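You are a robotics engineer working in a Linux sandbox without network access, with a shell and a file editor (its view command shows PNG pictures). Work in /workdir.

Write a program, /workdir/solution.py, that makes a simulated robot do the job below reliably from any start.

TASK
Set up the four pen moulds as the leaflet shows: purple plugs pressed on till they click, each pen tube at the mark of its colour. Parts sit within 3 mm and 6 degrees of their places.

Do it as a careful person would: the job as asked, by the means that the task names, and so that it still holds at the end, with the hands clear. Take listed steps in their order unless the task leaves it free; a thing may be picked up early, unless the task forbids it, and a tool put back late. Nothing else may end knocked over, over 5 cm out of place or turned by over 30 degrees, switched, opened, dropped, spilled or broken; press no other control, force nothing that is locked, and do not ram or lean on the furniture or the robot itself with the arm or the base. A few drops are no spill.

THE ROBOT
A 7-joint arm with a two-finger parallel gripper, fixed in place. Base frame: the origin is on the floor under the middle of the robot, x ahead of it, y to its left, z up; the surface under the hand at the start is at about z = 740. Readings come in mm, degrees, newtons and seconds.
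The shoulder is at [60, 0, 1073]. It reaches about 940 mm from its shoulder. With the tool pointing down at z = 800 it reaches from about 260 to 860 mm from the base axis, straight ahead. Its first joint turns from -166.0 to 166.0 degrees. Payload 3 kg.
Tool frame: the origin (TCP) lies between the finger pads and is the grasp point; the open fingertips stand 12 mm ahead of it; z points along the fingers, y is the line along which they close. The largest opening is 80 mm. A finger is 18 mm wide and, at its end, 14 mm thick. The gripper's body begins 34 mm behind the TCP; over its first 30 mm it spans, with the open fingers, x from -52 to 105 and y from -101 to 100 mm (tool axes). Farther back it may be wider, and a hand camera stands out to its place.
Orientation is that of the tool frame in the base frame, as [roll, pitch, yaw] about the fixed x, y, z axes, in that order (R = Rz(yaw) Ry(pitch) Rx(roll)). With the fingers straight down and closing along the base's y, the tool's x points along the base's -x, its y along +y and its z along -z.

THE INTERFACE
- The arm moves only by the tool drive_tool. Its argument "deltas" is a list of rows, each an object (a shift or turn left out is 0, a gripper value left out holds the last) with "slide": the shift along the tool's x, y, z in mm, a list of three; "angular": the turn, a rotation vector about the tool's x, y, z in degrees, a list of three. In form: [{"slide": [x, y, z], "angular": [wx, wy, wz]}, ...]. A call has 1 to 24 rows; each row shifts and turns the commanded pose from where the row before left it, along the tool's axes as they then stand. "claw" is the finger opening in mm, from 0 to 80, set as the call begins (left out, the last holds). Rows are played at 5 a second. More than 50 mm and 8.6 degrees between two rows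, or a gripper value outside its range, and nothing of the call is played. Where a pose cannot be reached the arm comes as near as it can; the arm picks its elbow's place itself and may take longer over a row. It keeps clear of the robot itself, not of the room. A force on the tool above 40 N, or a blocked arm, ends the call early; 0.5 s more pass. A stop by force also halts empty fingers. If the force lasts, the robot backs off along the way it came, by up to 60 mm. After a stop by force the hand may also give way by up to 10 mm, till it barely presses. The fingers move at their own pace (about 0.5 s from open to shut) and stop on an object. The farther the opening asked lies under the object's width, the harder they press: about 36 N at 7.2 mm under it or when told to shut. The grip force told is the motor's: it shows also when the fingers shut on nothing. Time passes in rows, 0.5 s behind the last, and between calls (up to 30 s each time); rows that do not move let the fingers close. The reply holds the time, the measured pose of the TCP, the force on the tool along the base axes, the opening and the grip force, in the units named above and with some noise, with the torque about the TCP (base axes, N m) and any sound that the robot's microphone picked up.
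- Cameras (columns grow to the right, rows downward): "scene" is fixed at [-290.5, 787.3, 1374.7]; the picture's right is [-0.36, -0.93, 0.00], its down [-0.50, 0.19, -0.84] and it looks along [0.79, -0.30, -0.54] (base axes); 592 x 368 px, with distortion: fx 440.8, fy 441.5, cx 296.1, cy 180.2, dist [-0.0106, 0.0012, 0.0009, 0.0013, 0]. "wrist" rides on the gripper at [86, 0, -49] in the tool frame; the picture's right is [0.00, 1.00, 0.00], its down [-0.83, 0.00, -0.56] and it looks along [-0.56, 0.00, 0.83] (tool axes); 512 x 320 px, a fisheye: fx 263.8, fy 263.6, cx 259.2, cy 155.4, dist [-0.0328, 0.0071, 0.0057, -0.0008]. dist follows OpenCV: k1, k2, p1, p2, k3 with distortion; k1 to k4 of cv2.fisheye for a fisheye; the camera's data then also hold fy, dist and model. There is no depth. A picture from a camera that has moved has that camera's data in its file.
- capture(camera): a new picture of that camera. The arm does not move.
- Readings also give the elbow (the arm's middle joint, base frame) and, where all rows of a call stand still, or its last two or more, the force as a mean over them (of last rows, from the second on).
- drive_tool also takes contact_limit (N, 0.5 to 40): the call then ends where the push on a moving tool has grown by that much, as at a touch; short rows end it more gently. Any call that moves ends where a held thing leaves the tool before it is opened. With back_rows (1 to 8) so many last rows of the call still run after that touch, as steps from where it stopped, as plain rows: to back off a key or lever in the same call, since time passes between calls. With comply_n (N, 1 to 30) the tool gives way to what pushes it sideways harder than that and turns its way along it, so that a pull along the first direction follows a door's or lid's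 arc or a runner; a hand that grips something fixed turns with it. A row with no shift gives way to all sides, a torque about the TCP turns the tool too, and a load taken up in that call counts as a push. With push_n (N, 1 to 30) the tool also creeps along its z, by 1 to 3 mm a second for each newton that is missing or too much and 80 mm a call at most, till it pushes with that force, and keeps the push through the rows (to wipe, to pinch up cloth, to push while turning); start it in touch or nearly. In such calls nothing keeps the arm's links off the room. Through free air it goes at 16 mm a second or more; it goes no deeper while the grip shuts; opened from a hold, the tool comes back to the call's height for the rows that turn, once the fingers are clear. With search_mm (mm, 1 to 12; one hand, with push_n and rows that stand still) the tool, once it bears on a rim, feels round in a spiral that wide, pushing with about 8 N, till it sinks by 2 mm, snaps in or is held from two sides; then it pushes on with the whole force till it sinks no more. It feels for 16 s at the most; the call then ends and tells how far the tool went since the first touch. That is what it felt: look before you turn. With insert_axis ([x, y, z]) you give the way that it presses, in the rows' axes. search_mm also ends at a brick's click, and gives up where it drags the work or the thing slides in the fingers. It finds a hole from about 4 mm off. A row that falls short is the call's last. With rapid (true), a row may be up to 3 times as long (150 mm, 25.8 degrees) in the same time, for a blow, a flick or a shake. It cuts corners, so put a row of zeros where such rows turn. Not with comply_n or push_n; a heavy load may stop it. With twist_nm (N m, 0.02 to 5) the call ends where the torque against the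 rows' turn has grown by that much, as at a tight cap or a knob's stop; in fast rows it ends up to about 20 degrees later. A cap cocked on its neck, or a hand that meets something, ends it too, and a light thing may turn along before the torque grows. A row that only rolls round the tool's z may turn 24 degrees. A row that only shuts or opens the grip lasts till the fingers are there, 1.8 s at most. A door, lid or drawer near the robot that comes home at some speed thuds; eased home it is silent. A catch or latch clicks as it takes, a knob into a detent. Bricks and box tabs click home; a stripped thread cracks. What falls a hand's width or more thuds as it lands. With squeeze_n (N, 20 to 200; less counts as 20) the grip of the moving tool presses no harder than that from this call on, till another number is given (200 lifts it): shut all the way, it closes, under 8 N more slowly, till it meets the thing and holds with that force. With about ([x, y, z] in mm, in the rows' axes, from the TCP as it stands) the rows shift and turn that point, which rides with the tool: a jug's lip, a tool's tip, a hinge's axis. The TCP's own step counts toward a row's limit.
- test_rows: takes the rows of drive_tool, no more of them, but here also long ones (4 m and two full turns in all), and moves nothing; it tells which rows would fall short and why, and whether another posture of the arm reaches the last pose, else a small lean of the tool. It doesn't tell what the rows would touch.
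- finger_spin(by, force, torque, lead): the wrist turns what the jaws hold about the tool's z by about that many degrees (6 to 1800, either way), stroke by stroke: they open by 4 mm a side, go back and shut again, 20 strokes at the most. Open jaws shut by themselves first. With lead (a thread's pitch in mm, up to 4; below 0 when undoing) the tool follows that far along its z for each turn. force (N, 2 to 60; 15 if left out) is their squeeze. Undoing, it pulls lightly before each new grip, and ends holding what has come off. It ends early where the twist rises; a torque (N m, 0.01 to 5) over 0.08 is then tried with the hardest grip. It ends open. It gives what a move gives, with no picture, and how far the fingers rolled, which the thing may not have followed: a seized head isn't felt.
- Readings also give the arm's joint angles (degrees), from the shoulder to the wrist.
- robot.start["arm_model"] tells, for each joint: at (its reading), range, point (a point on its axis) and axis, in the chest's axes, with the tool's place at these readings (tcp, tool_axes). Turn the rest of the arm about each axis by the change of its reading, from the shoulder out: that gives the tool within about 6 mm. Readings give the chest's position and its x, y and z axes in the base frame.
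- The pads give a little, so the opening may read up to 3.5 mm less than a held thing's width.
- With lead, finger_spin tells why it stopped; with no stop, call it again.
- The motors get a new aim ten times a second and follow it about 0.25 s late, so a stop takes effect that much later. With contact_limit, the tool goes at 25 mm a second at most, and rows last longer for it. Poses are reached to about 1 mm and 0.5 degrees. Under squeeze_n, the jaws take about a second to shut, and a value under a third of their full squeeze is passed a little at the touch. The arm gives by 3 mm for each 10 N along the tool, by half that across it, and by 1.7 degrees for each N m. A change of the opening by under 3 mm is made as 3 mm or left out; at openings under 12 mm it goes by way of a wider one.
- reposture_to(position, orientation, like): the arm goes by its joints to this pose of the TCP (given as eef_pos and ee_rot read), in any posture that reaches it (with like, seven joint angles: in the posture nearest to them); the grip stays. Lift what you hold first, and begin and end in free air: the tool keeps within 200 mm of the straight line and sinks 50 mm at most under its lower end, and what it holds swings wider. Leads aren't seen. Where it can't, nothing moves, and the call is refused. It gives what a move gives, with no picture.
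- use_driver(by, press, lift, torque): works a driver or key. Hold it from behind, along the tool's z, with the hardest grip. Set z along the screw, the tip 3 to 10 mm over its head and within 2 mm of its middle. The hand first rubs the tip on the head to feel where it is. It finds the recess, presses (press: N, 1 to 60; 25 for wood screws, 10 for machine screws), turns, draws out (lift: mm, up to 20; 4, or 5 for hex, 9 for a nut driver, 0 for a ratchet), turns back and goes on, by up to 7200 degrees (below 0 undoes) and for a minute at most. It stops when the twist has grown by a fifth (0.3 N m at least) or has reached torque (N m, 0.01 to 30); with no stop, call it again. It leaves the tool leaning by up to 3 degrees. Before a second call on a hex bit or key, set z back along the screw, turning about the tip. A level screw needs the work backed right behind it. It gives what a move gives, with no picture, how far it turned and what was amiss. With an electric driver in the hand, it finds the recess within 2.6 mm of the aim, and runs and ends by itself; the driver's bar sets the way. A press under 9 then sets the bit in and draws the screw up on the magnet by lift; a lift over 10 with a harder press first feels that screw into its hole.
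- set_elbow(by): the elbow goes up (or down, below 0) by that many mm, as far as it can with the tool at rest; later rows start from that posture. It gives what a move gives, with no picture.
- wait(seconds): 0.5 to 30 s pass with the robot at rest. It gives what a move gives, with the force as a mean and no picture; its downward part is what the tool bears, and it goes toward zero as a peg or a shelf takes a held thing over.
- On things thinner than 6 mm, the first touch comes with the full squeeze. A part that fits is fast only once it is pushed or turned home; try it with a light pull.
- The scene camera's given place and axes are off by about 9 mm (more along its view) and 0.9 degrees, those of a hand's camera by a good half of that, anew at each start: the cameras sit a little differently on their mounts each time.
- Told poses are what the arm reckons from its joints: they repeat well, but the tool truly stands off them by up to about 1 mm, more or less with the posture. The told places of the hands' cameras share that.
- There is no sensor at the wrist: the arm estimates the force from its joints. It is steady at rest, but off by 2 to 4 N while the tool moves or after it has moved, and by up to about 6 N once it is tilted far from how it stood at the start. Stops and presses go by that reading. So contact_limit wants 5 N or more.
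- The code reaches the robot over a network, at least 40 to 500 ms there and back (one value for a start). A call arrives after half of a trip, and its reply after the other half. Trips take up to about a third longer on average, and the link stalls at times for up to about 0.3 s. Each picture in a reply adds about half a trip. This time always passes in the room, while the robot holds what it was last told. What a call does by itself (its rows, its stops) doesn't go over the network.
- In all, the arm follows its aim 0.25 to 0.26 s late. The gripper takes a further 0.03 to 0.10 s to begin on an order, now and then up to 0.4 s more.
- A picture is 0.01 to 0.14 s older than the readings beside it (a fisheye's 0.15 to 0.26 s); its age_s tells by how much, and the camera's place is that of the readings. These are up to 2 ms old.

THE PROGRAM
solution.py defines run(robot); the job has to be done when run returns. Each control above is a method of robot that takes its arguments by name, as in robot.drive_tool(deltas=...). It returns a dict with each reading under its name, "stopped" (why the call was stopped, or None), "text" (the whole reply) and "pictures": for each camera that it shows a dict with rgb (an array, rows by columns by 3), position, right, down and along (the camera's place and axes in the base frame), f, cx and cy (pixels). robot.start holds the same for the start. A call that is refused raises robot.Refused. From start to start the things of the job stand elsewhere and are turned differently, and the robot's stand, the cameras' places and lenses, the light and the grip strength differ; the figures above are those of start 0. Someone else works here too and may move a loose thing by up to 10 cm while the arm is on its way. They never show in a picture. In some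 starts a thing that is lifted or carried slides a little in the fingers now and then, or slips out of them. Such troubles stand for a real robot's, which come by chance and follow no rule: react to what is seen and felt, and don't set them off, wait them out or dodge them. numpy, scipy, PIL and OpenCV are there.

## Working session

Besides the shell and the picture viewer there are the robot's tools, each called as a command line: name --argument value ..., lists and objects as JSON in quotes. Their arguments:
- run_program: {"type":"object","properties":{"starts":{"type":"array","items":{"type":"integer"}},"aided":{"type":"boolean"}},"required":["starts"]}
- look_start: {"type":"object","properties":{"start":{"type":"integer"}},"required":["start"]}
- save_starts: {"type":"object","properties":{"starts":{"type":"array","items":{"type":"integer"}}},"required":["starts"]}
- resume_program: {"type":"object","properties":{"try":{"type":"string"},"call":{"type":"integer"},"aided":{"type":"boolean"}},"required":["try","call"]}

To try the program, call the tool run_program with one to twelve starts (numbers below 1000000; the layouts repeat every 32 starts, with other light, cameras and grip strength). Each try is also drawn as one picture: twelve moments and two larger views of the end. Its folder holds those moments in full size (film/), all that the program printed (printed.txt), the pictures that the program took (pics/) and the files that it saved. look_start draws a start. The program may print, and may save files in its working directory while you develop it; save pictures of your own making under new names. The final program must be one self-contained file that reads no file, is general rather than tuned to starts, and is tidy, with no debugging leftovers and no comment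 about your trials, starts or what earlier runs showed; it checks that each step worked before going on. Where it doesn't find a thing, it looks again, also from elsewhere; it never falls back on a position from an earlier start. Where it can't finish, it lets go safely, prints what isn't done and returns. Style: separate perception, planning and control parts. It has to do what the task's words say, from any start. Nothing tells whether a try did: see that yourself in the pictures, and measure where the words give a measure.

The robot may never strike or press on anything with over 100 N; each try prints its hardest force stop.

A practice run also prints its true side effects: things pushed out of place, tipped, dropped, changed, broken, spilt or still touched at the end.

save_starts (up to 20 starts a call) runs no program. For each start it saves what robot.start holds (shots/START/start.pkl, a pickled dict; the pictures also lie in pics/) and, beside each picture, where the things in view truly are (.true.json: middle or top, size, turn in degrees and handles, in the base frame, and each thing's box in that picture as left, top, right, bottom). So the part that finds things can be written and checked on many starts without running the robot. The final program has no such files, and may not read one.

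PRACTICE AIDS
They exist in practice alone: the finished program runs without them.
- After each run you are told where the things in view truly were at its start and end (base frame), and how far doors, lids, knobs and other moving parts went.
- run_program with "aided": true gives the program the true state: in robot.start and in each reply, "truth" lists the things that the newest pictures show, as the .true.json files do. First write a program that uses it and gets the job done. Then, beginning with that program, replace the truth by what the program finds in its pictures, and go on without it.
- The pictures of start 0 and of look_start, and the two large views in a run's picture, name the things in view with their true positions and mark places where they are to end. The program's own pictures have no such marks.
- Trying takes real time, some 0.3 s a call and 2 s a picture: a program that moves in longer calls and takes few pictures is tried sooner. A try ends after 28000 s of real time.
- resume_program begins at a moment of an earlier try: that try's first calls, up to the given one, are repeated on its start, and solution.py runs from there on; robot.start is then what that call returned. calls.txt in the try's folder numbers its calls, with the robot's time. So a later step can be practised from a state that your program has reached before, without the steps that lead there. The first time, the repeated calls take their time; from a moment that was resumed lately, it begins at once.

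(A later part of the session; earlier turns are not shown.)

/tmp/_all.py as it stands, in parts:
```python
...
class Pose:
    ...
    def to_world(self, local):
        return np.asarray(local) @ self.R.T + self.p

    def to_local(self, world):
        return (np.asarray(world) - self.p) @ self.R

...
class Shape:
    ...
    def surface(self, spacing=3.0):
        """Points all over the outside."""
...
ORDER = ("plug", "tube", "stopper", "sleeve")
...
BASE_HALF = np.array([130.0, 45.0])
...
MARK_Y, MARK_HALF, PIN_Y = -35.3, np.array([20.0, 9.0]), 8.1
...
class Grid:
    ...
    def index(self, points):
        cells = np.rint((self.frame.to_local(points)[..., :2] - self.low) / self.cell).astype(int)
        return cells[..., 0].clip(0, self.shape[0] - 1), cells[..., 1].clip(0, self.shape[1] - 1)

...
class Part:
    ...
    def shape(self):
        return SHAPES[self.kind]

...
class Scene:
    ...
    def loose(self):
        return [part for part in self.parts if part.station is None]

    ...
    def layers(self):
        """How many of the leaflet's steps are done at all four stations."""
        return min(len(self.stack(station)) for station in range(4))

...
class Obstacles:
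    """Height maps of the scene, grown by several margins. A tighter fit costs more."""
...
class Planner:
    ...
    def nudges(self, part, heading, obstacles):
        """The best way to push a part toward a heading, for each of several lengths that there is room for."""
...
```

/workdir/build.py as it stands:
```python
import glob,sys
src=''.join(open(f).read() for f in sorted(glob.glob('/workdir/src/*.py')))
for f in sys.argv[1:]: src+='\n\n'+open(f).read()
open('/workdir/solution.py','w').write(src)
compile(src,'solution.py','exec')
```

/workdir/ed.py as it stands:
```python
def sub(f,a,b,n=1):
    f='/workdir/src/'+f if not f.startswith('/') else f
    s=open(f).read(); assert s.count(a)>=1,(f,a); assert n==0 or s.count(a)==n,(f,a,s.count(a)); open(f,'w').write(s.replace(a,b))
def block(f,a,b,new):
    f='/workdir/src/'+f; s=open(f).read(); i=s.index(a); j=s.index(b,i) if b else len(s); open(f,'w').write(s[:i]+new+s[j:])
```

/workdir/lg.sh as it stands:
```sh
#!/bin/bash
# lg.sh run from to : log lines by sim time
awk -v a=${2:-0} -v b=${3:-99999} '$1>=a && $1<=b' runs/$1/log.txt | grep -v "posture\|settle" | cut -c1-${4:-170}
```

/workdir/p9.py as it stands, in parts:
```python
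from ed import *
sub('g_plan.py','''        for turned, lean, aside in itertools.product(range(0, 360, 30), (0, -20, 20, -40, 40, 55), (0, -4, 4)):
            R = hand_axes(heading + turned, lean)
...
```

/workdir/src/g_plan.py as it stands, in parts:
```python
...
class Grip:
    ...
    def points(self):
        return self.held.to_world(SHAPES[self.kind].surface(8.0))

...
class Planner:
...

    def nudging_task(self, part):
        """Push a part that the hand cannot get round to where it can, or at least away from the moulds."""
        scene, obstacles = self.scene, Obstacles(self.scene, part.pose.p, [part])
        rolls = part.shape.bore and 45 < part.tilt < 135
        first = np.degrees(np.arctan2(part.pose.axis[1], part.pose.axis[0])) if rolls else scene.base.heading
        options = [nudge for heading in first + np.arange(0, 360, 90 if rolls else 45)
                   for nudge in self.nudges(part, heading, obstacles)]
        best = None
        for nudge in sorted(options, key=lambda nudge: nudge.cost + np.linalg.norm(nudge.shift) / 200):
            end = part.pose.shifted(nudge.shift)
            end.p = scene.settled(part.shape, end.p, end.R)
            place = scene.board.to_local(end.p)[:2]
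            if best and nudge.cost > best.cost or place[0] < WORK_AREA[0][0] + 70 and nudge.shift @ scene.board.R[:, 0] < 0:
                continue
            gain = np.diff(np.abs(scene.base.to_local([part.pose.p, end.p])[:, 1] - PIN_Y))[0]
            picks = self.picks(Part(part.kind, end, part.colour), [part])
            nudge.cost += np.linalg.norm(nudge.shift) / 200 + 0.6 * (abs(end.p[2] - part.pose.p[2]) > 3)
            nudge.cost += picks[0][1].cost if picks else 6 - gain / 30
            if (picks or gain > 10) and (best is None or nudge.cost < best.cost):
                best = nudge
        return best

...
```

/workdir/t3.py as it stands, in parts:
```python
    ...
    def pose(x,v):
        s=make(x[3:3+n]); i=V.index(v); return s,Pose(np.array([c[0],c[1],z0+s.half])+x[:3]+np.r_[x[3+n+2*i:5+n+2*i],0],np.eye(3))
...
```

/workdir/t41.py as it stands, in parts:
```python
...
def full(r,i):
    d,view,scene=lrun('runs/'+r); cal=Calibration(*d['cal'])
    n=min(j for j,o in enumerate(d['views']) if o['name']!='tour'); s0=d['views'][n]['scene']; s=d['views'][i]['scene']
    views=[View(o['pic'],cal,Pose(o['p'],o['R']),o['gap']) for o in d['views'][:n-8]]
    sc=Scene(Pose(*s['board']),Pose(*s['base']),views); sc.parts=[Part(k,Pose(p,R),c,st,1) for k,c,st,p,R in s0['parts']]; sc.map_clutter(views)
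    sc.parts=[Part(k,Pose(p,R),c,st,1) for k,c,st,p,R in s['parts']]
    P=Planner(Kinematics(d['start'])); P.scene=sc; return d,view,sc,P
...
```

```bash
cd /workdir && cat > p10.py <<'EOF'
from ed import *
sub('g_plan.py','''    def nudging_task(self, part):
        """Push a part that the hand cannot get round to where it can, or at least away from the moulds."""
''','''    def awkwardness(self, point):
        """How far in all a place is too near the moulds, too near the clutter, and too far from the robot."""
        scene = self.scene
        x, y, _ = scene.base.to_local(point)
        from_moulds = np.hypot(max(abs(x) - BASE_HALF[0], 0), y - PIN_Y)
        from_clutter = np.linalg.norm((scene.room.points()[scene.clutter > 0] - point)[:, :2], axis=1).min(initial=999)
        return np.maximum((200 - from_moulds, 130 - from_clutter, np.hypot(*point[:2]) - 780), 0).sum()

    def nudging_task(self, part):
        """Push a part that the hand cannot get round to where it can, or at least to a less awkward place."""
''')
sub('g_plan.py','''            gain = np.diff(np.abs(scene.base.to_local([part.pose.p, end.p])[:, 1] - PIN_Y))[0]
''','''            gain = self.awkwardness(part.pose.p) - self.awkwardness(end.p)
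''')
EOF
python3 p10.py && python3 build.py && (python3 t41.py 020_start2:103; python3 t52.py "[19,63,81,30,69,118,56]") 2>&1 | tail -20
```

```text
020_start2:103 None 4s
19 start13 stopper 1 tilt 91 board xy [ 116. -182.] z-4 hd 53 r790 NONE 2s
63 start2 tube 2 tilt 90 board xy [ 135. -127.] z-4 hd 72 r711 nudge50 NONE 8s
81 start2 plug 1 tilt 120 board xy [141. -48.] z-0 hd -85 r702 nudge14 nudge14 NONE 11s
30 start9 plug 0 tilt 120 board xy [209. 271.] z-0 hd 32 r761 NONE 3s
69 start5 plug 2 tilt 120 board xy [234. -22.] z-0 hd -48 r839 NONE 3s
118 start13 tube 3 tilt 90 board xy [ 154. -273.] z-4 hd -67 r851 NONE 3s
56 start23 tube 2 tilt 90 board xy [277. 216.] z-4 hd 6 r885 NONE 2s
```

```bash
cd /workdir && cat dev.py && cat > t53.py <<'EOF'
from t41 import *
d,view,sc,P=full('020_start2',103); kind=ORDER[sc.layers()]
for part in [p for p in sc.loose() if p.kind==kind]:
    print(part,part.tilt,sc.board.to_local(part.pose.p),part.pose.p,'r',np.hypot(*part.pose.p[:2]),'axis',sc.board.R.T@part.pose.axis,P.awkwardness(part.pose.p))
    ob=Obstacles(sc,part.pose.p,[part])
    for h in sc.board.heading+np.arange(0,360,30):
        print(round(h-sc.board.heading),[(round(np.linalg.norm(n.shift)),round(n.cost,1),round(P.awkwardness(part.pose.p+n.shift))) for n in P.nudges(part,h,ob)])
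    g=ob.grid; m=ob.maps[0]; img=np.clip((m-735)*3,0,255).astype(np.uint8); img=cv2.cvtColor(img,cv2.COLOR_GRAY2BGR)
    i,j=g.index(part.pose.to_world(part.shape.surface(1.))); img[i,j]=(0,0,255)
    cv2.imwrite('v/a.png',cv2.resize(img[::-1,::-1],None,fx=1.4,fy=1.4))
EOF
python3 t53.py
```

```text
import pickle,glob,json,sys,time,os
_src=''.join(open(f).read() for f in sorted(glob.glob('/workdir/src/*.py')))
open('/tmp/_all.py','w').write(_src)
exec(compile(_src,'/tmp/_all.py','exec'))
np.set_printoptions(precision=2,suppress=True,linewidth=170)
def show(view,pts,col=(0,255,0),im=None,s=2,g=1.0):
    if im is None: im=cv2.resize(np.clip(view.rgb[:,:,::-1]*g,0,255).astype('uint8'),None,fx=s,fy=s,interpolation=cv2.INTER_CUBIC)
    for u in view.project(pts):
        if abs(u).max()<2000: cv2.circle(im,tuple(int(v) for v in np.round(((u+.5)*s-.5)*16)),10,col,-1,cv2.LINE_AA,4)
    return im
def grid(ims,cols,out='/workdir/v/a.png'):
    h=max(i.shape[0] for i in ims);w=max(i.shape[1] for i in ims)
    M=np.zeros(((len(ims)+cols-1)//cols*h,cols*w,3),np.uint8)
    for k,i in enumerate(ims): M[k//cols*h:k//cols*h+i.shape[0],k%cols*w:k%cols*w+i.shape[1]]=i
    cv2.imwrite(out,M)
def crop(im,view,p,half,s=2,size=300):
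    u=(view.project(np.array(p))+.5)*s; r=int(half*view.scale_at(np.array(p))*s)
    return cv2.resize(cv2.getRectSubPix(im,(2*r,2*r),(float(u[0]),float(u[1]))),(size,size),interpolation=cv2.INTER_CUBIC)
def load(path,cal=None):
    d=pickle.load(open(path+'/data.pkl','rb')); cal=cal or Calibration()
    V=[]
    for o in d['views']:
        v=View(o['pic'],cal,Pose(o['p'],o['R']),o['gap']); v.q=o['q']; v.name=o['name']; v.truth=o.get('truth'); V.append(v)
    return d,V,cal
RUNS={int(r.split('start')[1]):r for r in sorted(glob.glob('/workdir/runs/00[78]_start*'))}
def lcal(n):
    m,w,B,M=pickle.load(open('/workdir/cal.pkl','rb'))[n]
    d,V,cal=load(RUNS[n],Calibration(m.copy(),w)); return d,V,Pose(*B),Pose(*M)
def lrun(path):
    if isinstance(path,int): path=sorted(glob.glob('/workdir/runs/*_start%d'%path))[-1]
    d=pickle.load(open(path+'/data.pkl','rb')); cal=Calibration(*d['cal'])
    def view(i):
        o=d['views'][i]; v=View(o['pic'],cal,Pose(o['p'],o['R']),o['gap']); v.o=o; v.n=i
        v.grip=o['grip'] and Grip(o['grip'][0],Pose(*o['grip'][1:3]),o['grip'][3]); return v
    def scene(i):
        s=d['views'][i]['scene']; sc=Scene.__new__(Scene); sc.board=Pose(*s['board']); sc.base=Pose(*s['base'])
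        sc.parts=[Part(k,Pose(p,R),c,st,1) for k,c,st,p,R in s['parts']]; sc.grid=Grid(sc.board,-BOARD_HALF,BOARD_HALF+1,2.0)
        un=lambda b:np.unpackbits(b)[:np.prod(sc.grid.shape)].reshape(sc.grid.shape).astype(bool)
        sc.blocks,sc.fixtures=un(s['blocks']),un(s['fixtures']); sc.room=Grid(sc.board,(-460,-800),(520,800),5.0); sc.clutter=np.zeros(sc.room.shape,np.float32); return sc
    return d,view,scene
NAME={'plug':'foot plug','tube':'pen tube','stopper':'top stopper','sleeve':'clear sleeve'}
def redo(r):
    "re-run the first survey of a run offline"
    d=pickle.load(open(r+'/data.pkl','rb')); V=d['views']; cal=Calibration()
    n=min(j for j,o in enumerate(V) if o['name']!='tour') if V[0]['name']=='tour' else len(V)
    views=[View(o['pic'],cal,Pose(o['p'],o['R']),o['gap']) for o in V[:n]]
    s=V[n]['scene']; k=next(j for j in range(n) if np.linalg.norm(V[j]['p'][:2]-s['base'][0][:2])<200 and j>=9 and abs(np.linalg.norm(np.cross(views[j].told.axis,s['base'][0]-views[j].told.p)))<45 and j>=n-8)
    sw,cl=views[:k],views[k:]; board=find_board(sw,752.); base,fit=calibrate(find_base(board,sw),cl,sw)
    sc=Scene(fit_board(board,sw)[0],base,sw)
    T={}
    for o in V[:n]:
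        for t in o['truth'] or []: T[t['name'],tuple(np.round(np.array(t['centre'])/8))]=t
    return d,sc,sw,cl,list(T.values())
stopper 90.99992706576553 [ 220.32 -239.09   -4.52] [ 776.42 -280.7   748.21] r 825.5972341633274 axis [ 0.96 -0.29 -0.02] 151.5032186494887
0 []
30 [(15, np.float64(2.8), 169)]
60 []
90 []
120 [(15, np.float64(2.9), 153)]
150 []
180 []
210 []
240 []
270 []
300 []
330 []
```

View /workdir/v/a.png

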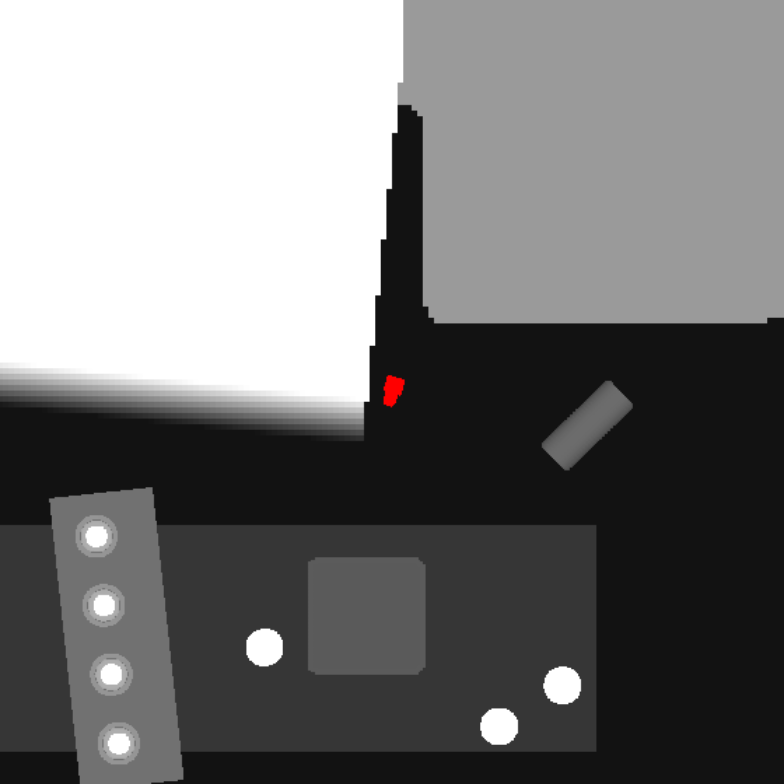

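```bash
cd /workdir && python3 build.py dbg.py
```

```text
(no output)
```

run_program --starts '[29,34,32,33,35,36,37,38,39,40,41,44]' --aided true

```text
start 29: the program ran to its end; ended at 1124 s after 542 calls; force stops 0; side effects: none; picture: runs/024_start29/film.png
truly, at the start (base frame, mm): pen mould base middle [520.0, -10.0, 765.0], turned -123.0 degrees; pen tube middle [692.0, 340.0, 782.0], turned 94.0 degrees; top stopper middle [557.0, -356.0, 764.0], turned -86.0 degrees; clear sleeve middle [699.0, -268.0, 792.0], turned 67.0 degrees; pen tube middle [615.0, 376.0, 782.0], turned -24.0 degrees; top stopper middle [572.0, -436.0, 764.0], turned -3.0 degrees; clear sleeve middle [531.0, -260.0, 792.0], turned 126.0 degrees; pen tube middle [694.0, 257.0, 782.0], turned 26.0 degrees; top stopper middle [682.0, 38.0, 764.0], turned -35.0 degrees; clear sleeve middle [564.0, -521.0, 755.0], turned -179.0 degrees; pen tube middle [575.0, 307.0, 782.0], turned 25.0 degrees; top stopper middle [453.0, -311.0, 747.0], turned -83.0 degrees; clear sleeve middle [701.0, -324.0, 792.0], turned 92.0 degrees; foot plug middle [555.0, 232.0, 769.0], turned -55.0 degrees; foot plug middle [614.0, 183.0, 769.0], turned 93.0 degrees; foot plug middle [668.0, 206.0, 769.0], turned -1.0 degrees
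truly, at the end (base frame, mm): pen mould base middle [520.0, -9.0, 765.0], turned -122.0 degrees; pen tube middle [573.0, 65.0, 826.0], turned 123.0 degrees; top stopper middle [571.0, 66.0, 857.0], turned -132.0 degrees; clear sleeve middle [540.0, 13.0, 825.0], turned 37.0 degrees; pen tube middle [540.0, 13.0, 824.0], turned 4.0 degrees; top stopper middle [505.0, -39.0, 853.0], turned 22.0 degrees; clear sleeve middle [574.0, 66.0, 827.0], turned 155.0 degrees; pen tube middle [507.0, -40.0, 822.0], turned 55.0 degrees; top stopper middle [538.0, 14.0, 855.0], turned -22.0 degrees; clear sleeve middle [474.0, -92.0, 821.0], turned -143.0 degrees; pen tube middle [474.0, -92.0, 820.0], turned 53.0 degrees; top stopper middle [472.0, -91.0, 851.0], turned 120.0 degrees; clear sleeve middle [507.0, -39.0, 823.0], turned 147.0 degrees; foot plug middle [576.0, 65.0, 793.0], turned -101.0 degrees; foot plug middle [542.0, 13.0, 791.0], turned 122.0 degrees; foot plug middle [476.0, -92.0, 787.0], turned 177.0 degrees
Setback: the part has slipped out of the fingers.
All four moulds are set up.
real 676s cpu 61s sim 1123s calls 542 pics 118

start 34: the program ran to its end; ended at 931 s after 544 calls; force stops 0; side effects: none; picture: runs/024_start34/film.png
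truly, at the start (base frame, mm): pen mould base middle [555.0, -35.0, 765.0], turned 6.0 degrees; pen tube middle [560.0, 308.0, 782.0], turned 77.0 degrees; top stopper middle [679.0, -372.0, 747.0], turned 84.0 degrees; clear sleeve middle [477.0, -377.0, 792.0], turned 179.0 degrees; pen tube middle [530.0, 408.0, 748.0], turned 179.0 degrees; top stopper middle [616.0, -403.0, 764.0], turned -17.0 degrees; clear sleeve middle [514.0, -433.0, 792.0], turned -33.0 degrees; pen tube middle [632.0, 278.0, 782.0], turned 37.0 degrees; top stopper middle [706.0, -260.0, 752.0], turned 27.0 degrees; clear sleeve middle [548.0, -167.0, 792.0], turned 147.0 degrees; pen tube middle [522.0, 280.0, 782.0], turned -45.0 degrees; top stopper middle [432.0, -206.0, 748.0], turned 91.0 degrees; clear sleeve middle [746.0, -455.0, 755.0], turned -136.0 degrees; foot plug middle [481.0, 232.0, 769.0], turned -90.0 degrees; foot plug middle [500.0, 153.0, 769.0], turned -52.0 degrees; foot plug middle [588.0, 211.0, 769.0], turned -174.0 degrees
truly, at the end (base frame, mm): pen mould base middle [556.0, -35.0, 765.0], turned 6.0 degrees; pen tube middle [463.0, -37.0, 822.0], turned 83.0 degrees; top stopper middle [586.0, -23.0, 854.0], turned -95.0 degrees; clear sleeve middle [525.0, -31.0, 823.0], turned -175.0 degrees; pen tube middle [524.0, -30.0, 822.0], turned 141.0 degrees; top stopper middle [463.0, -37.0, 854.0], turned -56.0 degrees; clear sleeve middle [586.0, -24.0, 823.0], turned -28.0 degrees; pen tube middle [586.0, -24.0, 822.0], turned 45.0 degrees; top stopper middle [525.0, -30.0, 854.0], turned 33.0 degrees; clear sleeve middle [463.0, -37.0, 823.0], turned 153.0 degrees; pen tube middle [648.0, -17.0, 822.0], turned -39.0 degrees; top stopper middle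 [648.0, -17.0, 854.0], turned 2.0 degrees; clear sleeve middle [648.0, -17.0, 823.0], turned 156.0 degrees; foot plug middle [524.0, -30.0, 789.0], turned 82.0 degrees; foot plug middle [463.0, -37.0, 789.0], turned -46.0 degrees; foot plug middle [648.0, -17.0, 789.0], turned 117.0 degrees
All four moulds are set up.
real 618s cpu 60s sim 931s calls 544 pics 119

start 32: the program ran to its end; ended at 1024 s after 586 calls; force stops 0; side effects: none; picture: runs/024_start32/film.png
truly, at the start (base frame, mm): pen mould base middle [430.0, 532.0, 766.0], turned -153.0 degrees; pen tube middle [244.0, 826.0, 782.0], turned -105.0 degrees; top stopper middle [837.0, 335.0, 747.0], turned -41.0 degrees; clear sleeve middle [576.0, 411.0, 792.0], turned 139.0 degrees; pen tube middle [240.0, 764.0, 782.0], turned -28.0 degrees; top stopper middle [685.0, 215.0, 764.0], turned -111.0 degrees; clear sleeve middle [602.0, 281.0, 792.0], turned -143.0 degrees; pen tube middle [315.0, 765.0, 782.0], turned -45.0 degrees; top stopper middle [651.0, 555.0, 752.0], turned -103.0 degrees; clear sleeve middle [572.0, 331.0, 792.0], turned -50.0 degrees; pen tube middle [245.0, 677.0, 782.0], turned -33.0 degrees; top stopper middle [707.0, 260.0, 764.0], turned -119.0 degrees; clear sleeve middle [744.0, 214.0, 792.0], turned -43.0 degrees; foot plug middle [285.0, 606.0, 769.0], turned -20.0 degrees; foot plug middle [361.0, 627.0, 769.0], turned 45.0 degrees; foot plug middle [362.0, 718.0, 769.0], turned 45.0 degrees
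truly, at the end (base frame, mm): pen mould base middle [430.0, 533.0, 766.0], turned -153.0 degrees; pen tube middle [516.0, 567.0, 824.0], turned 42.0 degrees; top stopper middle [349.0, 484.0, 853.0], turned -127.0 degrees; clear sleeve middle [405.0, 512.0, 824.0], turned 136.0 degrees; pen tube middle [461.0, 539.0, 823.0], turned -32.0 degrees; top stopper middle [405.0, 512.0, 854.0], turned 141.0 degrees; clear sleeve middle [460.0, 540.0, 824.0], turned -146.0 degrees; pen tube middle [406.0, 512.0, 823.0], turned -33.0 degrees; top stopper middle [460.0, 540.0, 855.0], turned -136.0 degrees; clear sleeve middle [517.0, 567.0, 825.0], turned -84.0 degrees; pen tube middle [350.0, 484.0, 822.0], turned -33.0 degrees; top stopper middle [516.0, 568.0, 856.0], turned 118.0 degrees; clear sleeve middle [350.0, 484.0, 823.0], turned -45.0 degrees; foot plug middle [516.0, 568.0, 791.0], turned -82.0 degrees; foot plug middle [461.0, 540.0, 790.0], turned 42.0 degrees; foot plug middle [350.0, 484.0, 789.0], turned 87.0 degrees
All four moulds are set up.
real 691s cpu 75s sim 1024s calls 586 pics 128

start 33: the program ran to its end; ended at 1178 s after 670 calls; force stops 0; side effects: none; picture: runs/024_start33/film.png
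truly, at the start (base frame, mm): pen mould base middle [603.0, -79.0, 766.0], turned -174.0 degrees; pen tube middle [692.0, 260.0, 782.0], turned 34.0 degrees; top stopper middle [603.0, -437.0, 764.0], turned 74.0 degrees; clear sleeve middle [455.0, -390.0, 755.0], turned -95.0 degrees; pen tube middle [613.0, 268.0, 782.0], turned 117.0 degrees; top stopper middle [513.0, -308.0, 764.0], turned 179.0 degrees; clear sleeve middle [630.0, -521.0, 792.0], turned -29.0 degrees; pen tube middle [645.0, 190.0, 782.0], turned -3.0 degrees; top stopper middle [749.0, -200.0, 752.0], turned -173.0 degrees; clear sleeve middle [690.0, -457.0, 792.0], turned -152.0 degrees; pen tube middle [569.0, 204.0, 782.0], turned 166.0 degrees; top stopper middle [538.0, -524.0, 764.0], turned 82.0 degrees; clear sleeve middle [554.0, -457.0, 792.0], turned 172.0 degrees; foot plug middle [580.0, 108.0, 769.0], turned -34.0 degrees; foot plug middle [569.0, 33.0, 769.0], turned 135.0 degrees; foot plug middle [689.0, 94.0, 769.0], turned 40.0 degrees
truly, at the end (base frame, mm): pen mould base middle [603.0, -79.0, 766.0], turned -175.0 degrees; pen tube middle [696.0, -78.0, 824.0], turned 41.0 degrees; top stopper middle [572.0, -89.0, 854.0], turned -70.0 degrees; clear sleeve middle [510.0, -95.0, 823.0], turned -134.0 degrees; pen tube middle [634.0, -83.0, 823.0], turned 124.0 degrees; top stopper middle [696.0, -78.0, 855.0], turned -175.0 degrees; clear sleeve middle [634.0, -83.0, 824.0], turned -21.0 degrees; pen tube middle [572.0, -89.0, 823.0], turned 3.0 degrees; top stopper middle [510.0, -95.0, 854.0], turned -177.0 degrees; clear sleeve middle [572.0, -90.0, 824.0], turned -145.0 degrees; pen tube middle [510.0, -95.0, 822.0], turned 157.0 degrees; top stopper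 middle [634.0, -84.0, 855.0], turned -136.0 degrees; clear sleeve middle [695.0, -78.0, 825.0], turned 178.0 degrees; foot plug middle [634.0, -84.0, 790.0], turned -73.0 degrees; foot plug middle [696.0, -78.0, 791.0], turned 142.0 degrees; foot plug middle [511.0, -95.0, 789.0], turned 32.0 degrees
Setback: the stopper is not where it was.
Setback: the sleeve does not go on.
All four moulds are set up.
real 786s cpu 85s sim 1178s calls 670 pics 145

start 35: the program ran to its end; ended at 980 s after 548 calls; force stops 0; side effects: none; picture: runs/024_start35/film.png
truly, at the start (base frame, mm): pen mould base middle [516.0, 293.0, 766.0], turned 129.0 degrees; pen tube middle [368.0, 684.0, 782.0], turned -52.0 degrees; top stopper middle [810.0, 132.0, 764.0], turned -18.0 degrees; clear sleeve middle [937.0, 16.0, 754.0], turned -135.0 degrees; pen tube middle [261.0, 577.0, 782.0], turned -71.0 degrees; top stopper middle [850.0, 45.0, 764.0], turned 69.0 degrees; clear sleeve middle [852.0, 158.0, 792.0], turned -112.0 degrees; pen tube middle [444.0, 607.0, 782.0], turned 3.0 degrees; top stopper middle [732.0, 277.0, 764.0], turned -124.0 degrees; clear sleeve middle [778.0, 25.0, 792.0], turned -47.0 degrees; pen tube middle [360.0, 488.0, 782.0], turned -138.0 degrees; top stopper middle [881.0, 124.0, 764.0], turned 169.0 degrees; clear sleeve middle [739.0, 97.0, 792.0], turned -64.0 degrees; foot plug middle [412.0, 516.0, 769.0], turned 44.0 degrees; foot plug middle [427.0, 457.0, 769.0], turned -76.0 degrees; foot plug middle [458.0, 560.0, 769.0], turned 44.0 degrees
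truly, at the end (base frame, mm): pen mould base middle [515.0, 293.0, 766.0], turned 129.0 degrees; pen tube middle [564.0, 212.0, 821.0], turned -117.0 degrees; top stopper middle [523.0, 259.0, 853.0], turned 143.0 degrees; clear sleeve middle [486.0, 309.0, 823.0], turned -23.0 degrees; pen tube middle [525.0, 261.0, 822.0], turned -120.0 degrees; top stopper middle [484.0, 306.0, 854.0], turned 19.0 degrees; clear sleeve middle [447.0, 357.0, 824.0], turned 169.0 degrees; pen tube middle [486.0, 308.0, 822.0], turned -48.0 degrees; top stopper middle [562.0, 211.0, 853.0], turned 82.0 degrees; clear sleeve middle [525.0, 260.0, 823.0], turned -96.0 degrees; pen tube middle [447.0, 356.0, 822.0], turned 172.0 degrees; top stopper middle [445.0, 355.0, 854.0], turned 75.0 degrees; clear sleeve middle [564.0, 212.0, 822.0], turned -128.0 degrees; foot plug middle [527.0, 262.0, 789.0], turned -20.0 degrees; foot plug middle [567.0, 214.0, 788.0], turned -35.0 degrees; foot plug middle [449.0, 358.0, 790.0], turned -36.0 degrees
All four moulds are set up.
real 649s cpu 66s sim 980s calls 548 pics 119

start 36: the program ran to its end; ended at 1057 s after 564 calls; force stops 0; side effects: none; picture: runs/024_start36/film.png
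truly, at the start (base frame, mm): pen mould base middle [466.0, 474.0, 767.0], turned -156.0 degrees; pen tube middle [260.0, 742.0, 782.0], turned -45.0 degrees; top stopper middle [599.0, 254.0, 764.0], turned 166.0 degrees; clear sleeve middle [770.0, 47.0, 754.0], turned -135.0 degrees; pen tube middle [185.0, 699.0, 782.0], turned 103.0 degrees; top stopper middle [512.0, 294.0, 764.0], turned 81.0 degrees; clear sleeve middle [787.0, 289.0, 792.0], turned -160.0 degrees; pen tube middle [305.0, 697.0, 782.0], turned -45.0 degrees; top stopper middle [692.0, 437.0, 752.0], turned -104.0 degrees; clear sleeve middle [752.0, 149.0, 792.0], turned -172.0 degrees; pen tube middle [268.0, 684.0, 782.0], turned -12.0 degrees; top stopper middle [572.0, 297.0, 764.0], turned -149.0 degrees; clear sleeve middle [655.0, 193.0, 792.0], turned -113.0 degrees; foot plug middle [277.0, 513.0, 769.0], turned -106.0 degrees; foot plug middle [371.0, 564.0, 769.0], turned -133.0 degrees; foot plug middle [377.0, 655.0, 769.0], turned -61.0 degrees
truly, at the end (base frame, mm): pen mould base middle [466.0, 475.0, 767.0], turned -156.0 degrees; pen tube middle [554.0, 506.0, 824.0], turned -51.0 degrees; top stopper middle [441.0, 455.0, 856.0], turned 85.0 degrees; clear sleeve middle [385.0, 430.0, 825.0], turned 69.0 degrees; pen tube middle [498.0, 481.0, 824.0], turned 96.0 degrees; top stopper middle [555.0, 506.0, 856.0], turned 74.0 degrees; clear sleeve middle [441.0, 456.0, 825.0], turned -166.0 degrees; pen tube middle [441.0, 455.0, 824.0], turned -51.0 degrees; top stopper middle [385.0, 430.0, 856.0], turned -111.0 degrees; clear sleeve middle [498.0, 480.0, 825.0], turned -179.0 degrees; pen tube middle [385.0, 430.0, 824.0], turned -18.0 degrees; top stopper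 middle [498.0, 481.0, 856.0], turned 85.0 degrees; clear sleeve middle [555.0, 506.0, 825.0], turned -119.0 degrees; foot plug middle [554.0, 506.0, 791.0], turned -111.0 degrees; foot plug middle [498.0, 480.0, 791.0], turned -138.0 degrees; foot plug middle [385.0, 430.0, 791.0], turned -157.0 degrees
Setback: the stopper does not keep still over its place.
All four moulds are set up.
real 686s cpu 64s sim 1056s calls 564 pics 124

start 37: the program ran to its end; ended at 916 s after 544 calls; force stops 0; side effects: none; picture: runs/024_start37/film.png
truly, at the start (base frame, mm): pen mould base middle [629.0, 2.0, 767.0], turned -73.0 degrees; pen tube middle [666.0, 342.0, 782.0], turned 37.0 degrees; top stopper middle [518.0, -357.0, 764.0], turned -112.0 degrees; clear sleeve middle [534.0, -253.0, 792.0], turned 179.0 degrees; pen tube middle [530.0, 338.0, 782.0], turned 154.0 degrees; top stopper middle [761.0, -215.0, 747.0], turned 83.0 degrees; clear sleeve middle [658.0, -409.0, 792.0], turned 168.0 degrees; pen tube middle [610.0, 318.0, 782.0], turned -143.0 degrees; top stopper middle [737.0, -127.0, 752.0], turned 86.0 degrees; clear sleeve middle [551.0, -186.0, 792.0], turned 107.0 degrees; pen tube middle [563.0, 321.0, 782.0], turned 22.0 degrees; top stopper middle [510.0, 28.0, 764.0], turned 162.0 degrees; clear sleeve middle [761.0, -340.0, 754.0], turned 91.0 degrees; foot plug middle [547.0, 247.0, 769.0], turned -68.0 degrees; foot plug middle [551.0, 178.0, 769.0], turned 50.0 degrees; foot plug middle [658.0, 255.0, 769.0], turned 0.0 degrees
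truly, at the end (base frame, mm): pen mould base middle [629.0, 2.0, 767.0], turned -73.0 degrees; pen tube middle [611.0, 93.0, 824.0], turned 10.0 degrees; top stopper middle [628.0, 34.0, 856.0], turned -171.0 degrees; clear sleeve middle [645.0, -25.0, 825.0], turned 93.0 degrees; pen tube middle [629.0, 34.0, 824.0], turned 127.0 degrees; top stopper middle [663.0, -85.0, 856.0], turned 100.0 degrees; clear sleeve middle [611.0, 94.0, 825.0], turned 139.0 degrees; pen tube middle [646.0, -26.0, 824.0], turned 174.0 degrees; top stopper middle [646.0, -25.0, 856.0], turned 42.0 degrees; clear sleeve middle [629.0, 34.0, 825.0], turned 78.0 degrees; pen tube middle [664.0, -85.0, 824.0], turned -24.0 degrees; top stopper middle [611.0, 93.0, 856.0], turned 134.0 degrees; clear sleeve middle [663.0, -84.0, 825.0], turned 16.0 degrees; foot plug middle [628.0, 34.0, 791.0], turned -142.0 degrees; foot plug middle [611.0, 93.0, 791.0], turned 22.0 degrees; foot plug middle [663.0, -85.0, 791.0], turned -119.0 degrees
Setback: the part has slipped out of the fingers.
All four moulds are set up.
real 623s cpu 61s sim 916s calls 544 pics 118

start 38: the program ran to its end; ended at 999 s after 579 calls; force stops 0; side effects: none; picture: runs/024_start38/film.png
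truly, at the start (base frame, mm): pen mould base middle [471.0, 509.0, 766.0], turned -150.0 degrees; pen tube middle [191.0, 775.0, 782.0], turned 103.0 degrees; clear sleeve middle [547.0, 361.0, 792.0], turned -70.0 degrees; pen tube middle [115.0, 733.0, 770.0], turned -176.0 degrees; top stopper middle [834.0, 219.0, 747.0], turned 52.0 degrees; clear sleeve middle [678.0, 221.0, 792.0], turned -19.0 degrees; pen tube middle [266.0, 706.0, 782.0], turned -46.0 degrees; top stopper middle [615.0, 419.0, 764.0], turned 145.0 degrees; clear sleeve middle [578.0, 265.0, 792.0], turned -145.0 degrees; pen tube middle [192.0, 622.0, 782.0], turned 138.0 degrees; top stopper middle [525.0, 421.0, 764.0], turned -78.0 degrees; clear sleeve middle [715.0, 310.0, 792.0], turned 165.0 degrees; foot plug middle [258.0, 652.0, 769.0], turned -136.0 degrees; foot plug middle [228.0, 537.0, 763.0], turned -56.0 degrees; foot plug middle [320.0, 681.0, 769.0], turned 45.0 degrees; foot plug middle [366.0, 636.0, 769.0], turned 45.0 degrees
truly, at the end (base frame, mm): pen mould base middle [471.0, 510.0, 766.0], turned -150.0 degrees; pen tube middle [556.0, 551.0, 822.0], turned 88.0 degrees; top stopper middle [396.0, 457.0, 856.0], turned 153.0 degrees; clear sleeve middle [502.0, 520.0, 824.0], turned -69.0 degrees; pen tube middle [503.0, 520.0, 823.0], turned -177.0 degrees; top stopper middle [449.0, 489.0, 855.0], turned -33.0 degrees; clear sleeve middle [449.0, 488.0, 824.0], turned -19.0 degrees; pen tube middle [449.0, 488.0, 823.0], turned -47.0 degrees; top stopper middle [503.0, 520.0, 854.0], turned 101.0 degrees; clear sleeve middle [556.0, 551.0, 823.0], turned -160.0 degrees; pen tube middle [396.0, 457.0, 824.0], turned 139.0 degrees; top stopper middle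 [556.0, 552.0, 853.0], turned -123.0 degrees; clear sleeve middle [395.0, 457.0, 825.0], turned 165.0 degrees; foot plug middle [556.0, 551.0, 789.0], turned 180.0 degrees; foot plug middle [395.0, 456.0, 791.0], turned 124.0 degrees; foot plug middle [449.0, 488.0, 790.0], turned 76.0 degrees
All four moulds are set up.
real 665s cpu 65s sim 998s calls 579 pics 123

start 39: the program ran to its end; ended at 1165 s after 633 calls; force stops 0; side effects: none; picture: runs/024_start39/film.png
truly, at the start (base frame, mm): pen mould base middle [559.0, -12.0, 766.0], turned 26.0 degrees; pen tube middle [674.0, 387.0, 782.0], turned 132.0 degrees; top stopper middle [537.0, -304.0, 764.0], turned 61.0 degrees; clear sleeve middle [619.0, -337.0, 792.0], turned 67.0 degrees; pen tube middle [531.0, 458.0, 748.0], turned 2.0 degrees; top stopper middle [554.0, -171.0, 764.0], turned -52.0 degrees; clear sleeve middle [627.0, -471.0, 755.0], turned 0.0 degrees; pen tube middle [638.0, 326.0, 782.0], turned -19.0 degrees; top stopper middle [743.0, -139.0, 752.0], turned 127.0 degrees; clear sleeve middle [747.0, -201.0, 755.0], turned 93.0 degrees; pen tube middle [594.0, 321.0, 782.0], turned -90.0 degrees; top stopper middle [517.0, -178.0, 764.0], turned -142.0 degrees; clear sleeve middle [536.0, -358.0, 792.0], turned 51.0 degrees; foot plug middle [492.0, 219.0, 763.0], turned -153.0 degrees; foot plug middle [493.0, 152.0, 764.0], turned -88.0 degrees; foot plug middle [640.0, 246.0, 769.0], turned -151.0 degrees
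truly, at the end (base frame, mm): pen mould base middle [560.0, -11.0, 766.0], turned 26.0 degrees; pen tube middle [472.0, -44.0, 822.0], turned 143.0 degrees; top stopper middle [584.0, 10.0, 855.0], turned -48.0 degrees; clear sleeve middle [528.0, -18.0, 823.0], turned 100.0 degrees; pen tube middle [528.0, -17.0, 822.0], turned -139.0 degrees; top stopper middle [528.0, -17.0, 854.0], turned -41.0 degrees; clear sleeve middle [640.0, 36.0, 825.0], turned 21.0 degrees; pen tube middle [584.0, 9.0, 823.0], turned -7.0 degrees; top stopper middle [639.0, 36.0, 856.0], turned 138.0 degrees; clear sleeve middle [583.0, 9.0, 824.0], turned -49.0 degrees; pen tube middle [640.0, 36.0, 824.0], turned -80.0 degrees; top stopper middle [472.0, -44.0, 853.0], turned -128.0 degrees; clear sleeve middle [471.0, -44.0, 823.0], turned 61.0 degrees; foot plug middle [640.0, 36.0, 791.0], turned -130.0 degrees; foot plug middle [584.0, 9.0, 790.0], turned 79.0 degrees; foot plug middle [528.0, -18.0, 789.0], turned 115.0 degrees
Setback: the part has slipped out of the fingers.
Setback: the part has slipped out of the fingers.
All four moulds are set up.
real 748s cpu 75s sim 1164s calls 633 pics 134

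start 40: the program ran to its end; ended at 1055 s after 576 calls; force stops 0; side effects: none; picture: runs/024_start40/film.png
truly, at the start (base frame, mm): pen mould base middle [370.0, 522.0, 767.0], turned -45.0 degrees; pen tube middle [158.0, 844.0, 782.0], turned -45.0 degrees; top stopper middle [330.0, 385.0, 747.0], turned 134.0 degrees; clear sleeve middle [458.0, 259.0, 755.0], turned -45.0 degrees; pen tube middle [132.0, 786.0, 782.0], turned -71.0 degrees; top stopper middle [542.0, 264.0, 764.0], turned -171.0 degrees; clear sleeve middle [606.0, 275.0, 792.0], turned 171.0 degrees; pen tube middle [219.0, 816.0, 782.0], turned -79.0 degrees; top stopper middle [584.0, 519.0, 752.0], turned -81.0 degrees; clear sleeve middle [754.0, 390.0, 755.0], turned 131.0 degrees; pen tube middle [81.0, 663.0, 748.0], turned -46.0 degrees; top stopper middle [679.0, 206.0, 747.0], turned 50.0 degrees; clear sleeve middle [557.0, 151.0, 754.0], turned 138.0 degrees; foot plug middle [205.0, 706.0, 769.0], turned 45.0 degrees; foot plug middle [209.0, 634.0, 769.0], turned -45.0 degrees; foot plug middle [250.0, 752.0, 769.0], turned 45.0 degrees
truly, at the end (base frame, mm): pen mould base middle [369.0, 522.0, 767.0], turned -45.0 degrees; pen tube middle [309.0, 593.0, 824.0], turned -30.0 degrees; top stopper middle [397.0, 505.0, 856.0], turned -83.0 degrees; clear sleeve middle [397.0, 506.0, 825.0], turned 115.0 degrees; pen tube middle [353.0, 549.0, 824.0], turned -25.0 degrees; top stopper middle [309.0, 593.0, 856.0], turned 146.0 degrees; clear sleeve middle [309.0, 593.0, 825.0], turned -128.0 degrees; pen tube middle [397.0, 505.0, 824.0], turned -48.0 degrees; top stopper middle [353.0, 549.0, 856.0], turned -36.0 degrees; clear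 sleeve middle [440.0, 462.0, 825.0], turned 12.0 degrees; pen tube middle [441.0, 462.0, 824.0], turned 121.0 degrees; top stopper middle [441.0, 462.0, 856.0], turned 159.0 degrees; clear sleeve middle [353.0, 549.0, 825.0], turned -135.0 degrees; foot plug middle [353.0, 549.0, 791.0], turned 60.0 degrees; foot plug middle [309.0, 593.0, 791.0], turned 15.0 degrees; foot plug middle [441.0, 462.0, 791.0], turned 61.0 degrees
All four moulds are set up.
real 655s cpu 70s sim 1054s calls 576 pics 125

start 41: the program ran to its end; ended at 1102 s after 599 calls; force stops 0; side effects: none; picture: runs/024_start41/film.png
truly, at the start (base frame, mm): pen mould base middle [568.0, -176.0, 766.0], turned -11.0 degrees; pen tube middle [620.0, 125.0, 782.0], turned 14.0 degrees; top stopper middle [456.0, -307.0, 764.0], turned -89.0 degrees; clear sleeve middle [544.0, -486.0, 792.0], turned -77.0 degrees; pen tube middle [486.0, 146.0, 782.0], turned -66.0 degrees; top stopper middle [661.0, -478.0, 752.0], turned 141.0 degrees; clear sleeve middle [492.0, -529.0, 792.0], turned 158.0 degrees; pen tube middle [612.0, 88.0, 782.0], turned -118.0 degrees; top stopper middle [648.0, -273.0, 764.0], turned -78.0 degrees; clear sleeve middle [627.0, -525.0, 792.0], turned 99.0 degrees; pen tube middle [559.0, 78.0, 782.0], turned -55.0 degrees; top stopper middle [508.0, -372.0, 764.0], turned -66.0 degrees; clear sleeve middle [494.0, -464.0, 792.0], turned -99.0 degrees; foot plug middle [453.0, 12.0, 769.0], turned 96.0 degrees; foot plug middle [510.0, -41.0, 769.0], turned -21.0 degrees; foot plug middle [602.0, 46.0, 769.0], turned 0.0 degrees
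truly, at the end (base frame, mm): pen mould base middle [569.0, -177.0, 766.0], turned -11.0 degrees; pen tube middle [480.0, -151.0, 824.0], turned 2.0 degrees; top stopper middle [481.0, -151.0, 855.0], turned -100.0 degrees; clear sleeve middle [602.0, -175.0, 824.0], turned -88.0 degrees; pen tube middle [541.0, -163.0, 823.0], turned -78.0 degrees; top stopper middle [603.0, -175.0, 854.0], turned -156.0 degrees; clear sleeve middle [541.0, -163.0, 824.0], turned 146.0 degrees; pen tube middle [602.0, -175.0, 823.0], turned -176.0 degrees; top stopper middle [542.0, -163.0, 855.0], turned -150.0 degrees; clear sleeve middle [663.0, -187.0, 823.0], turned 89.0 degrees; pen tube middle [663.0, -187.0, 822.0], turned -67.0 degrees; top stopper middle [663.0, -188.0, 853.0], turned -96.0 degrees; clear sleeve middle [480.0, -151.0, 825.0], turned -116.0 degrees; foot plug middle [480.0, -151.0, 791.0], turned -2.0 degrees; foot plug middle [540.0, -163.0, 790.0], turned -48.0 degrees; foot plug middle [601.0, -175.0, 790.0], turned -116.0 degrees
Setback: the part has slipped out of the fingers.
Setback: the part has slipped out of the fingers.
All four moulds are set up.
real 717s cpu 67s sim 1101s calls 599 pics 128

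start 44: the program ran to its end; ended at 1021 s after 584 calls; force stops 0; side effects: none; picture: runs/024_start44/film.png
truly, at the start (base frame, mm): pen mould base middle [453.0, 408.0, 766.0], turned -142.0 degrees; pen tube middle [327.0, 701.0, 782.0], turned -18.0 degrees; top stopper middle [722.0, 38.0, 747.0], turned 128.0 degrees; clear sleeve middle [530.0, 170.0, 755.0], turned -44.0 degrees; pen tube middle [209.0, 593.0, 782.0], turned -3.0 degrees; top stopper middle [670.0, 192.0, 764.0], turned 23.0 degrees; clear sleeve middle [632.0, 231.0, 792.0], turned 136.0 degrees; pen tube middle [344.0, 657.0, 782.0], turned -45.0 degrees; top stopper middle [611.0, 481.0, 752.0], turned 97.0 degrees; clear sleeve middle [667.0, 48.0, 755.0], turned 132.0 degrees; pen tube middle [299.0, 612.0, 782.0], turned -45.0 degrees; top stopper middle [769.0, 88.0, 764.0], turned -79.0 degrees; clear sleeve middle [855.0, 199.0, 792.0], turned 84.0 degrees; foot plug middle [277.0, 550.0, 769.0], turned 168.0 degrees; foot plug middle [301.0, 467.0, 763.0], turned -48.0 degrees; foot plug middle [364.0, 573.0, 769.0], turned -77.0 degrees
truly, at the end (base frame, mm): pen mould base middle [453.0, 409.0, 766.0], turned -142.0 degrees; pen tube middle [531.0, 459.0, 824.0], turned -25.0 degrees; top stopper middle [433.0, 383.0, 854.0], turned 104.0 degrees; clear sleeve middle [433.0, 383.0, 823.0], turned 3.0 degrees; pen tube middle [483.0, 421.0, 823.0], turned -9.0 degrees; top stopper middle [482.0, 421.0, 855.0], turned 166.0 degrees; clear sleeve middle [531.0, 459.0, 825.0], turned 129.0 degrees; pen tube middle [433.0, 383.0, 822.0], turned -82.0 degrees; top stopper middle [384.0, 345.0, 853.0], turned 110.0 degrees; clear sleeve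 middle [384.0, 345.0, 823.0], turned -146.0 degrees; pen tube middle [385.0, 345.0, 822.0], turned -52.0 degrees; top stopper middle [531.0, 459.0, 855.0], turned -85.0 degrees; clear sleeve middle [482.0, 421.0, 824.0], turned 92.0 degrees; foot plug middle [532.0, 459.0, 791.0], turned 115.0 degrees; foot plug middle [385.0, 345.0, 789.0], turned -51.0 degrees; foot plug middle [483.0, 421.0, 790.0], turned -129.0 degrees
Setback: the stopper is not where it was.
All four moulds are set up.
real 682s cpu 80s sim 1021s calls 584 pics 126
```

```bash
cd /workdir; ls runs/024_start33; grep -n TROUBLE runs/024_start*/log.txt; t=$(grep "does not go on" runs/024_start33/log.txt | awk '{print $1}'); ./lg.sh 024_start33 $((t-110)) $((t+70))
```

```text
calls.txt
data.pkl
film
film.png
log.txt
pics
printed.txt
solution.py
runs/024_start29/log.txt:216:  961 c467 TROUBLE the part has slipped out of the fingers
runs/024_start33/log.txt:161:  571 c358 TROUBLE the stopper is not where it was
runs/024_start33/log.txt:291: 1067 c617 TROUBLE the sleeve does not go on
runs/024_start36/log.txt:167:  676 c373 TROUBLE the stopper does not keep still over its place
runs/024_start37/log.txt:221:  792 c477 TROUBLE the part has slipped out of the fingers
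runs/024_start39/log.txt:45:  243 c134 TROUBLE the part has slipped out of the fingers
runs/024_start39/log.txt:235:  979 c537 TROUBLE the part has slipped out of the fingers
runs/024_start41/log.txt:164:  650 c353 TROUBLE the part has slipped out of the fingers
runs/024_start41/log.txt:212:  820 c443 TROUBLE the part has slipped out of the fingers
runs/024_start44/log.txt:154:  548 c335 TROUBLE the stopper is not where it was
  958 c561    gap 28.8
  969 c565    elbow 144 [-163.   11.  139.  153.   94.   43. -141.]
  970 c567    held v120 0.0 gap 28.8 sleeve true [1.2 0.1 1.3] tilt 1/0 
  970 c567    base v120 [-0.4  0.3  0.   0.   0.  -0.1] 0.31 32
  973 c570    held v121 0.0 gap 28.8 sleeve true [1.7 0.3 1.5] tilt 1/0 
  973 c570    base v121 [-0.   0.1  0.   0.   0.  -0. ] 0.18 54
  988 c576    elbow 30 [-154.  -21.  144.  115.   13.   63.  -10.]
  997 c582    base v124 [-0.3 -0.6  0.7 -0.2  0.   0. ] 0.78 429
 1007 c585    elbow 134 [-152.   13.  128.  153.   92.   40. -140.]
 1008 c587    held v125 0.0 gap 28.8 sleeve true [1.3 0.3 0.9] tilt 1/0 
 1008 c587    base v125 [ 0.2 -0.4  0.   0.   0.   0.1] 0.48 34
 1011 c590    held v126 0.0 gap 28.8 sleeve true [1.1 0.3 1. ] tilt 1/0 
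 1011 c590    base v126 [-0.3  0.2  0.   0.   0.  -0. ] 0.23 57
 1033 c601    base v129 [-0.3  0.3 -0.5  0.2  0.1 -0. ] 0.77 430
 1044 c604    elbow 188 [-131.   26.  109.  153.   86.   27. -141.]
 1045 c606    held v130 0.0 gap 28.8 sleeve true [1.8 0.4 0.9] tilt 1/0 
 1045 c606    base v130 [-0.   0.3  0.   0.   0.  -0. ] 0.25 32
 1058 c611    elbow 35 [-159.  -20.  149.  115.   11.   63.   -9.]
 1067 c617    base v133 [ 0.1  0.3  0.7 -0.1 -0.1 -0. ] 0.78 430
 1067 c617 TROUBLE the sleeve does not go on
 1085 c621    feel [-0.3 -0.6  0.7] F [0.3 0.7 1.6] ang 0.2
 1105 c633    again v136 sleeve 0.84 [ 0.7 -1.5 -0.9] tilt 90 err [-1.3  0.4 -0.1] tilt 90
 1105 c633 TASK sleeve tilt 89 at [-155. -202.] r563 -> 3 slant -52 lean 37/52 cost 0.0+0.3+0.6 open 39
 1118 c639    again v138 sleeve 0.77 [0.4 0.3 0. ] tilt 90 err [-1.   0.7 -0. ] tilt 90
 1123 c641    feel [ 1.2 -0.3  0.3] F [ 4.  -1.5  1.3] ang 0.3
 1125 c642    gap 28.4
 1137 c646    elbow 127 [-150.   12.  130.  152.   87.   33. -134.]
```

```bash
cd /workdir && t=$(grep "keep still" runs/024_start36/log.txt | awk '{print $1}'); ./lg.sh 024_start36 $((t-50)) $((t+80))
```

```text
  627 c342    feel [ 0.  -0.1  1.6] F [-0.2 -0.8  4.6] ang 0.1
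  633 c347    height v74 stopper 1 0.2 1
  633 c347 TASK stopper tilt 0 at [ -58. -208.] r650 -> 2 slant 15 lean 15/14 cost 0.2+0.2+0.0 open 25
  646 c353    again v76 stopper 1.10 [-0.4 -0.4  0.1] tilt 0 err [ 0.2 -1.   0.6] tilt 0
  651 c355    feel [-0.2 -0.3 -0.3] F [ 0.5 -0.7  0. ] ang 0.3
  653 c356    gap 12.8
  661 c360    held v77 0.0 gap 12.8 stopper true [-0.7  0.9 -0.5] tilt 2/0 
  661 c360    base v77 [0.5 0.3 0.  0.  0.  0. ] 0.98 113
  665 c363    held v78 SLID 12.9 gap 12.8 stopper true [-1.3  0.8 -0.7] tilt 2/0 
  665 c363    base v78 [ 0.  -0.3  0.   0.   0.   0. ] 0.88 114
  668 c366    held v79 SLID 10.2 gap 12.5 stopper true [  1.8   0.7 -12.9] tilt 2/0 OFF
  668 c366    base v79 [-0.2  0.   0.   0.   0.  -0. ] 0.79 120
  671 c369    held v80 SLID 11.3 gap 12.5 stopper true [  4.3   0.6 -22.5] tilt 2/0 OFF
  671 c369    base v80 [-0.   0.2  0.   0.   0.   0. ] 0.79 125
  674 c372    held v81 SLID 9.6 gap 12.5 stopper true [  8.    1.3 -33.4] tilt 2/0 OFF
  674 c372    base v81 [ 0.1 -0.3  0.   0.   0.  -0. ] 0.82 134
  676 c373 TROUBLE the stopper does not keep still over its place
  689 c377    feel [-0.3 -0.5 -0.1] F [2.3 1.7 0.4] ang 0.3
  706 c388    again v84 stopper 0.90 [ 1.4  0.2 -0.5] tilt 0 err [ 0.3 -0.9  0.4] tilt 0
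  706 c388 TASK stopper tilt 0 at [ -45. -121.] r636 -> 2 slant 0 lean 0/0 cost 0.1+0.0+-0.0 open 25
  719 c394    again v86 stopper 1.09 [-0.7 -0.4  0. ] tilt 0 err [-0.4 -1.3  0.4] tilt 0
  724 c396    feel [-0.1  0.   0.3] F [0.1 1.8 0.5] ang 0.2
  726 c397    gap 13.0
  733 c401    held v87 0.0 gap 13.0 stopper true [-0.5  0.4 -0.7] tilt 1/0 
  733 c401    base v87 [0.  0.2 0.  0.  0.  0. ] 0.89 134
  738 c404    held v88 0.0 gap 13.0 stopper true [-1.1  0.7 -1.1] tilt 1/0 
  738 c404    base v88 [-0.2 -0.3  0.   0.   0.  -0. ] 0.81 113
  739 c405    feel [-0.  -0.3 -0.2] F [1.5 1.5 1.5] ang 0.3
  742 c407    feel [0.3 0.3 1.8] F [1.5 0.1 4.2] ang 0.3
  748 c412    height v89 stopper 2 -0.0 1
  748 c412 TASK stopper tilt 179 at [ 141. -146.] r822 -> None slant 165 lean 15/40 cost 0.1+0.1+2.4 open 25
```

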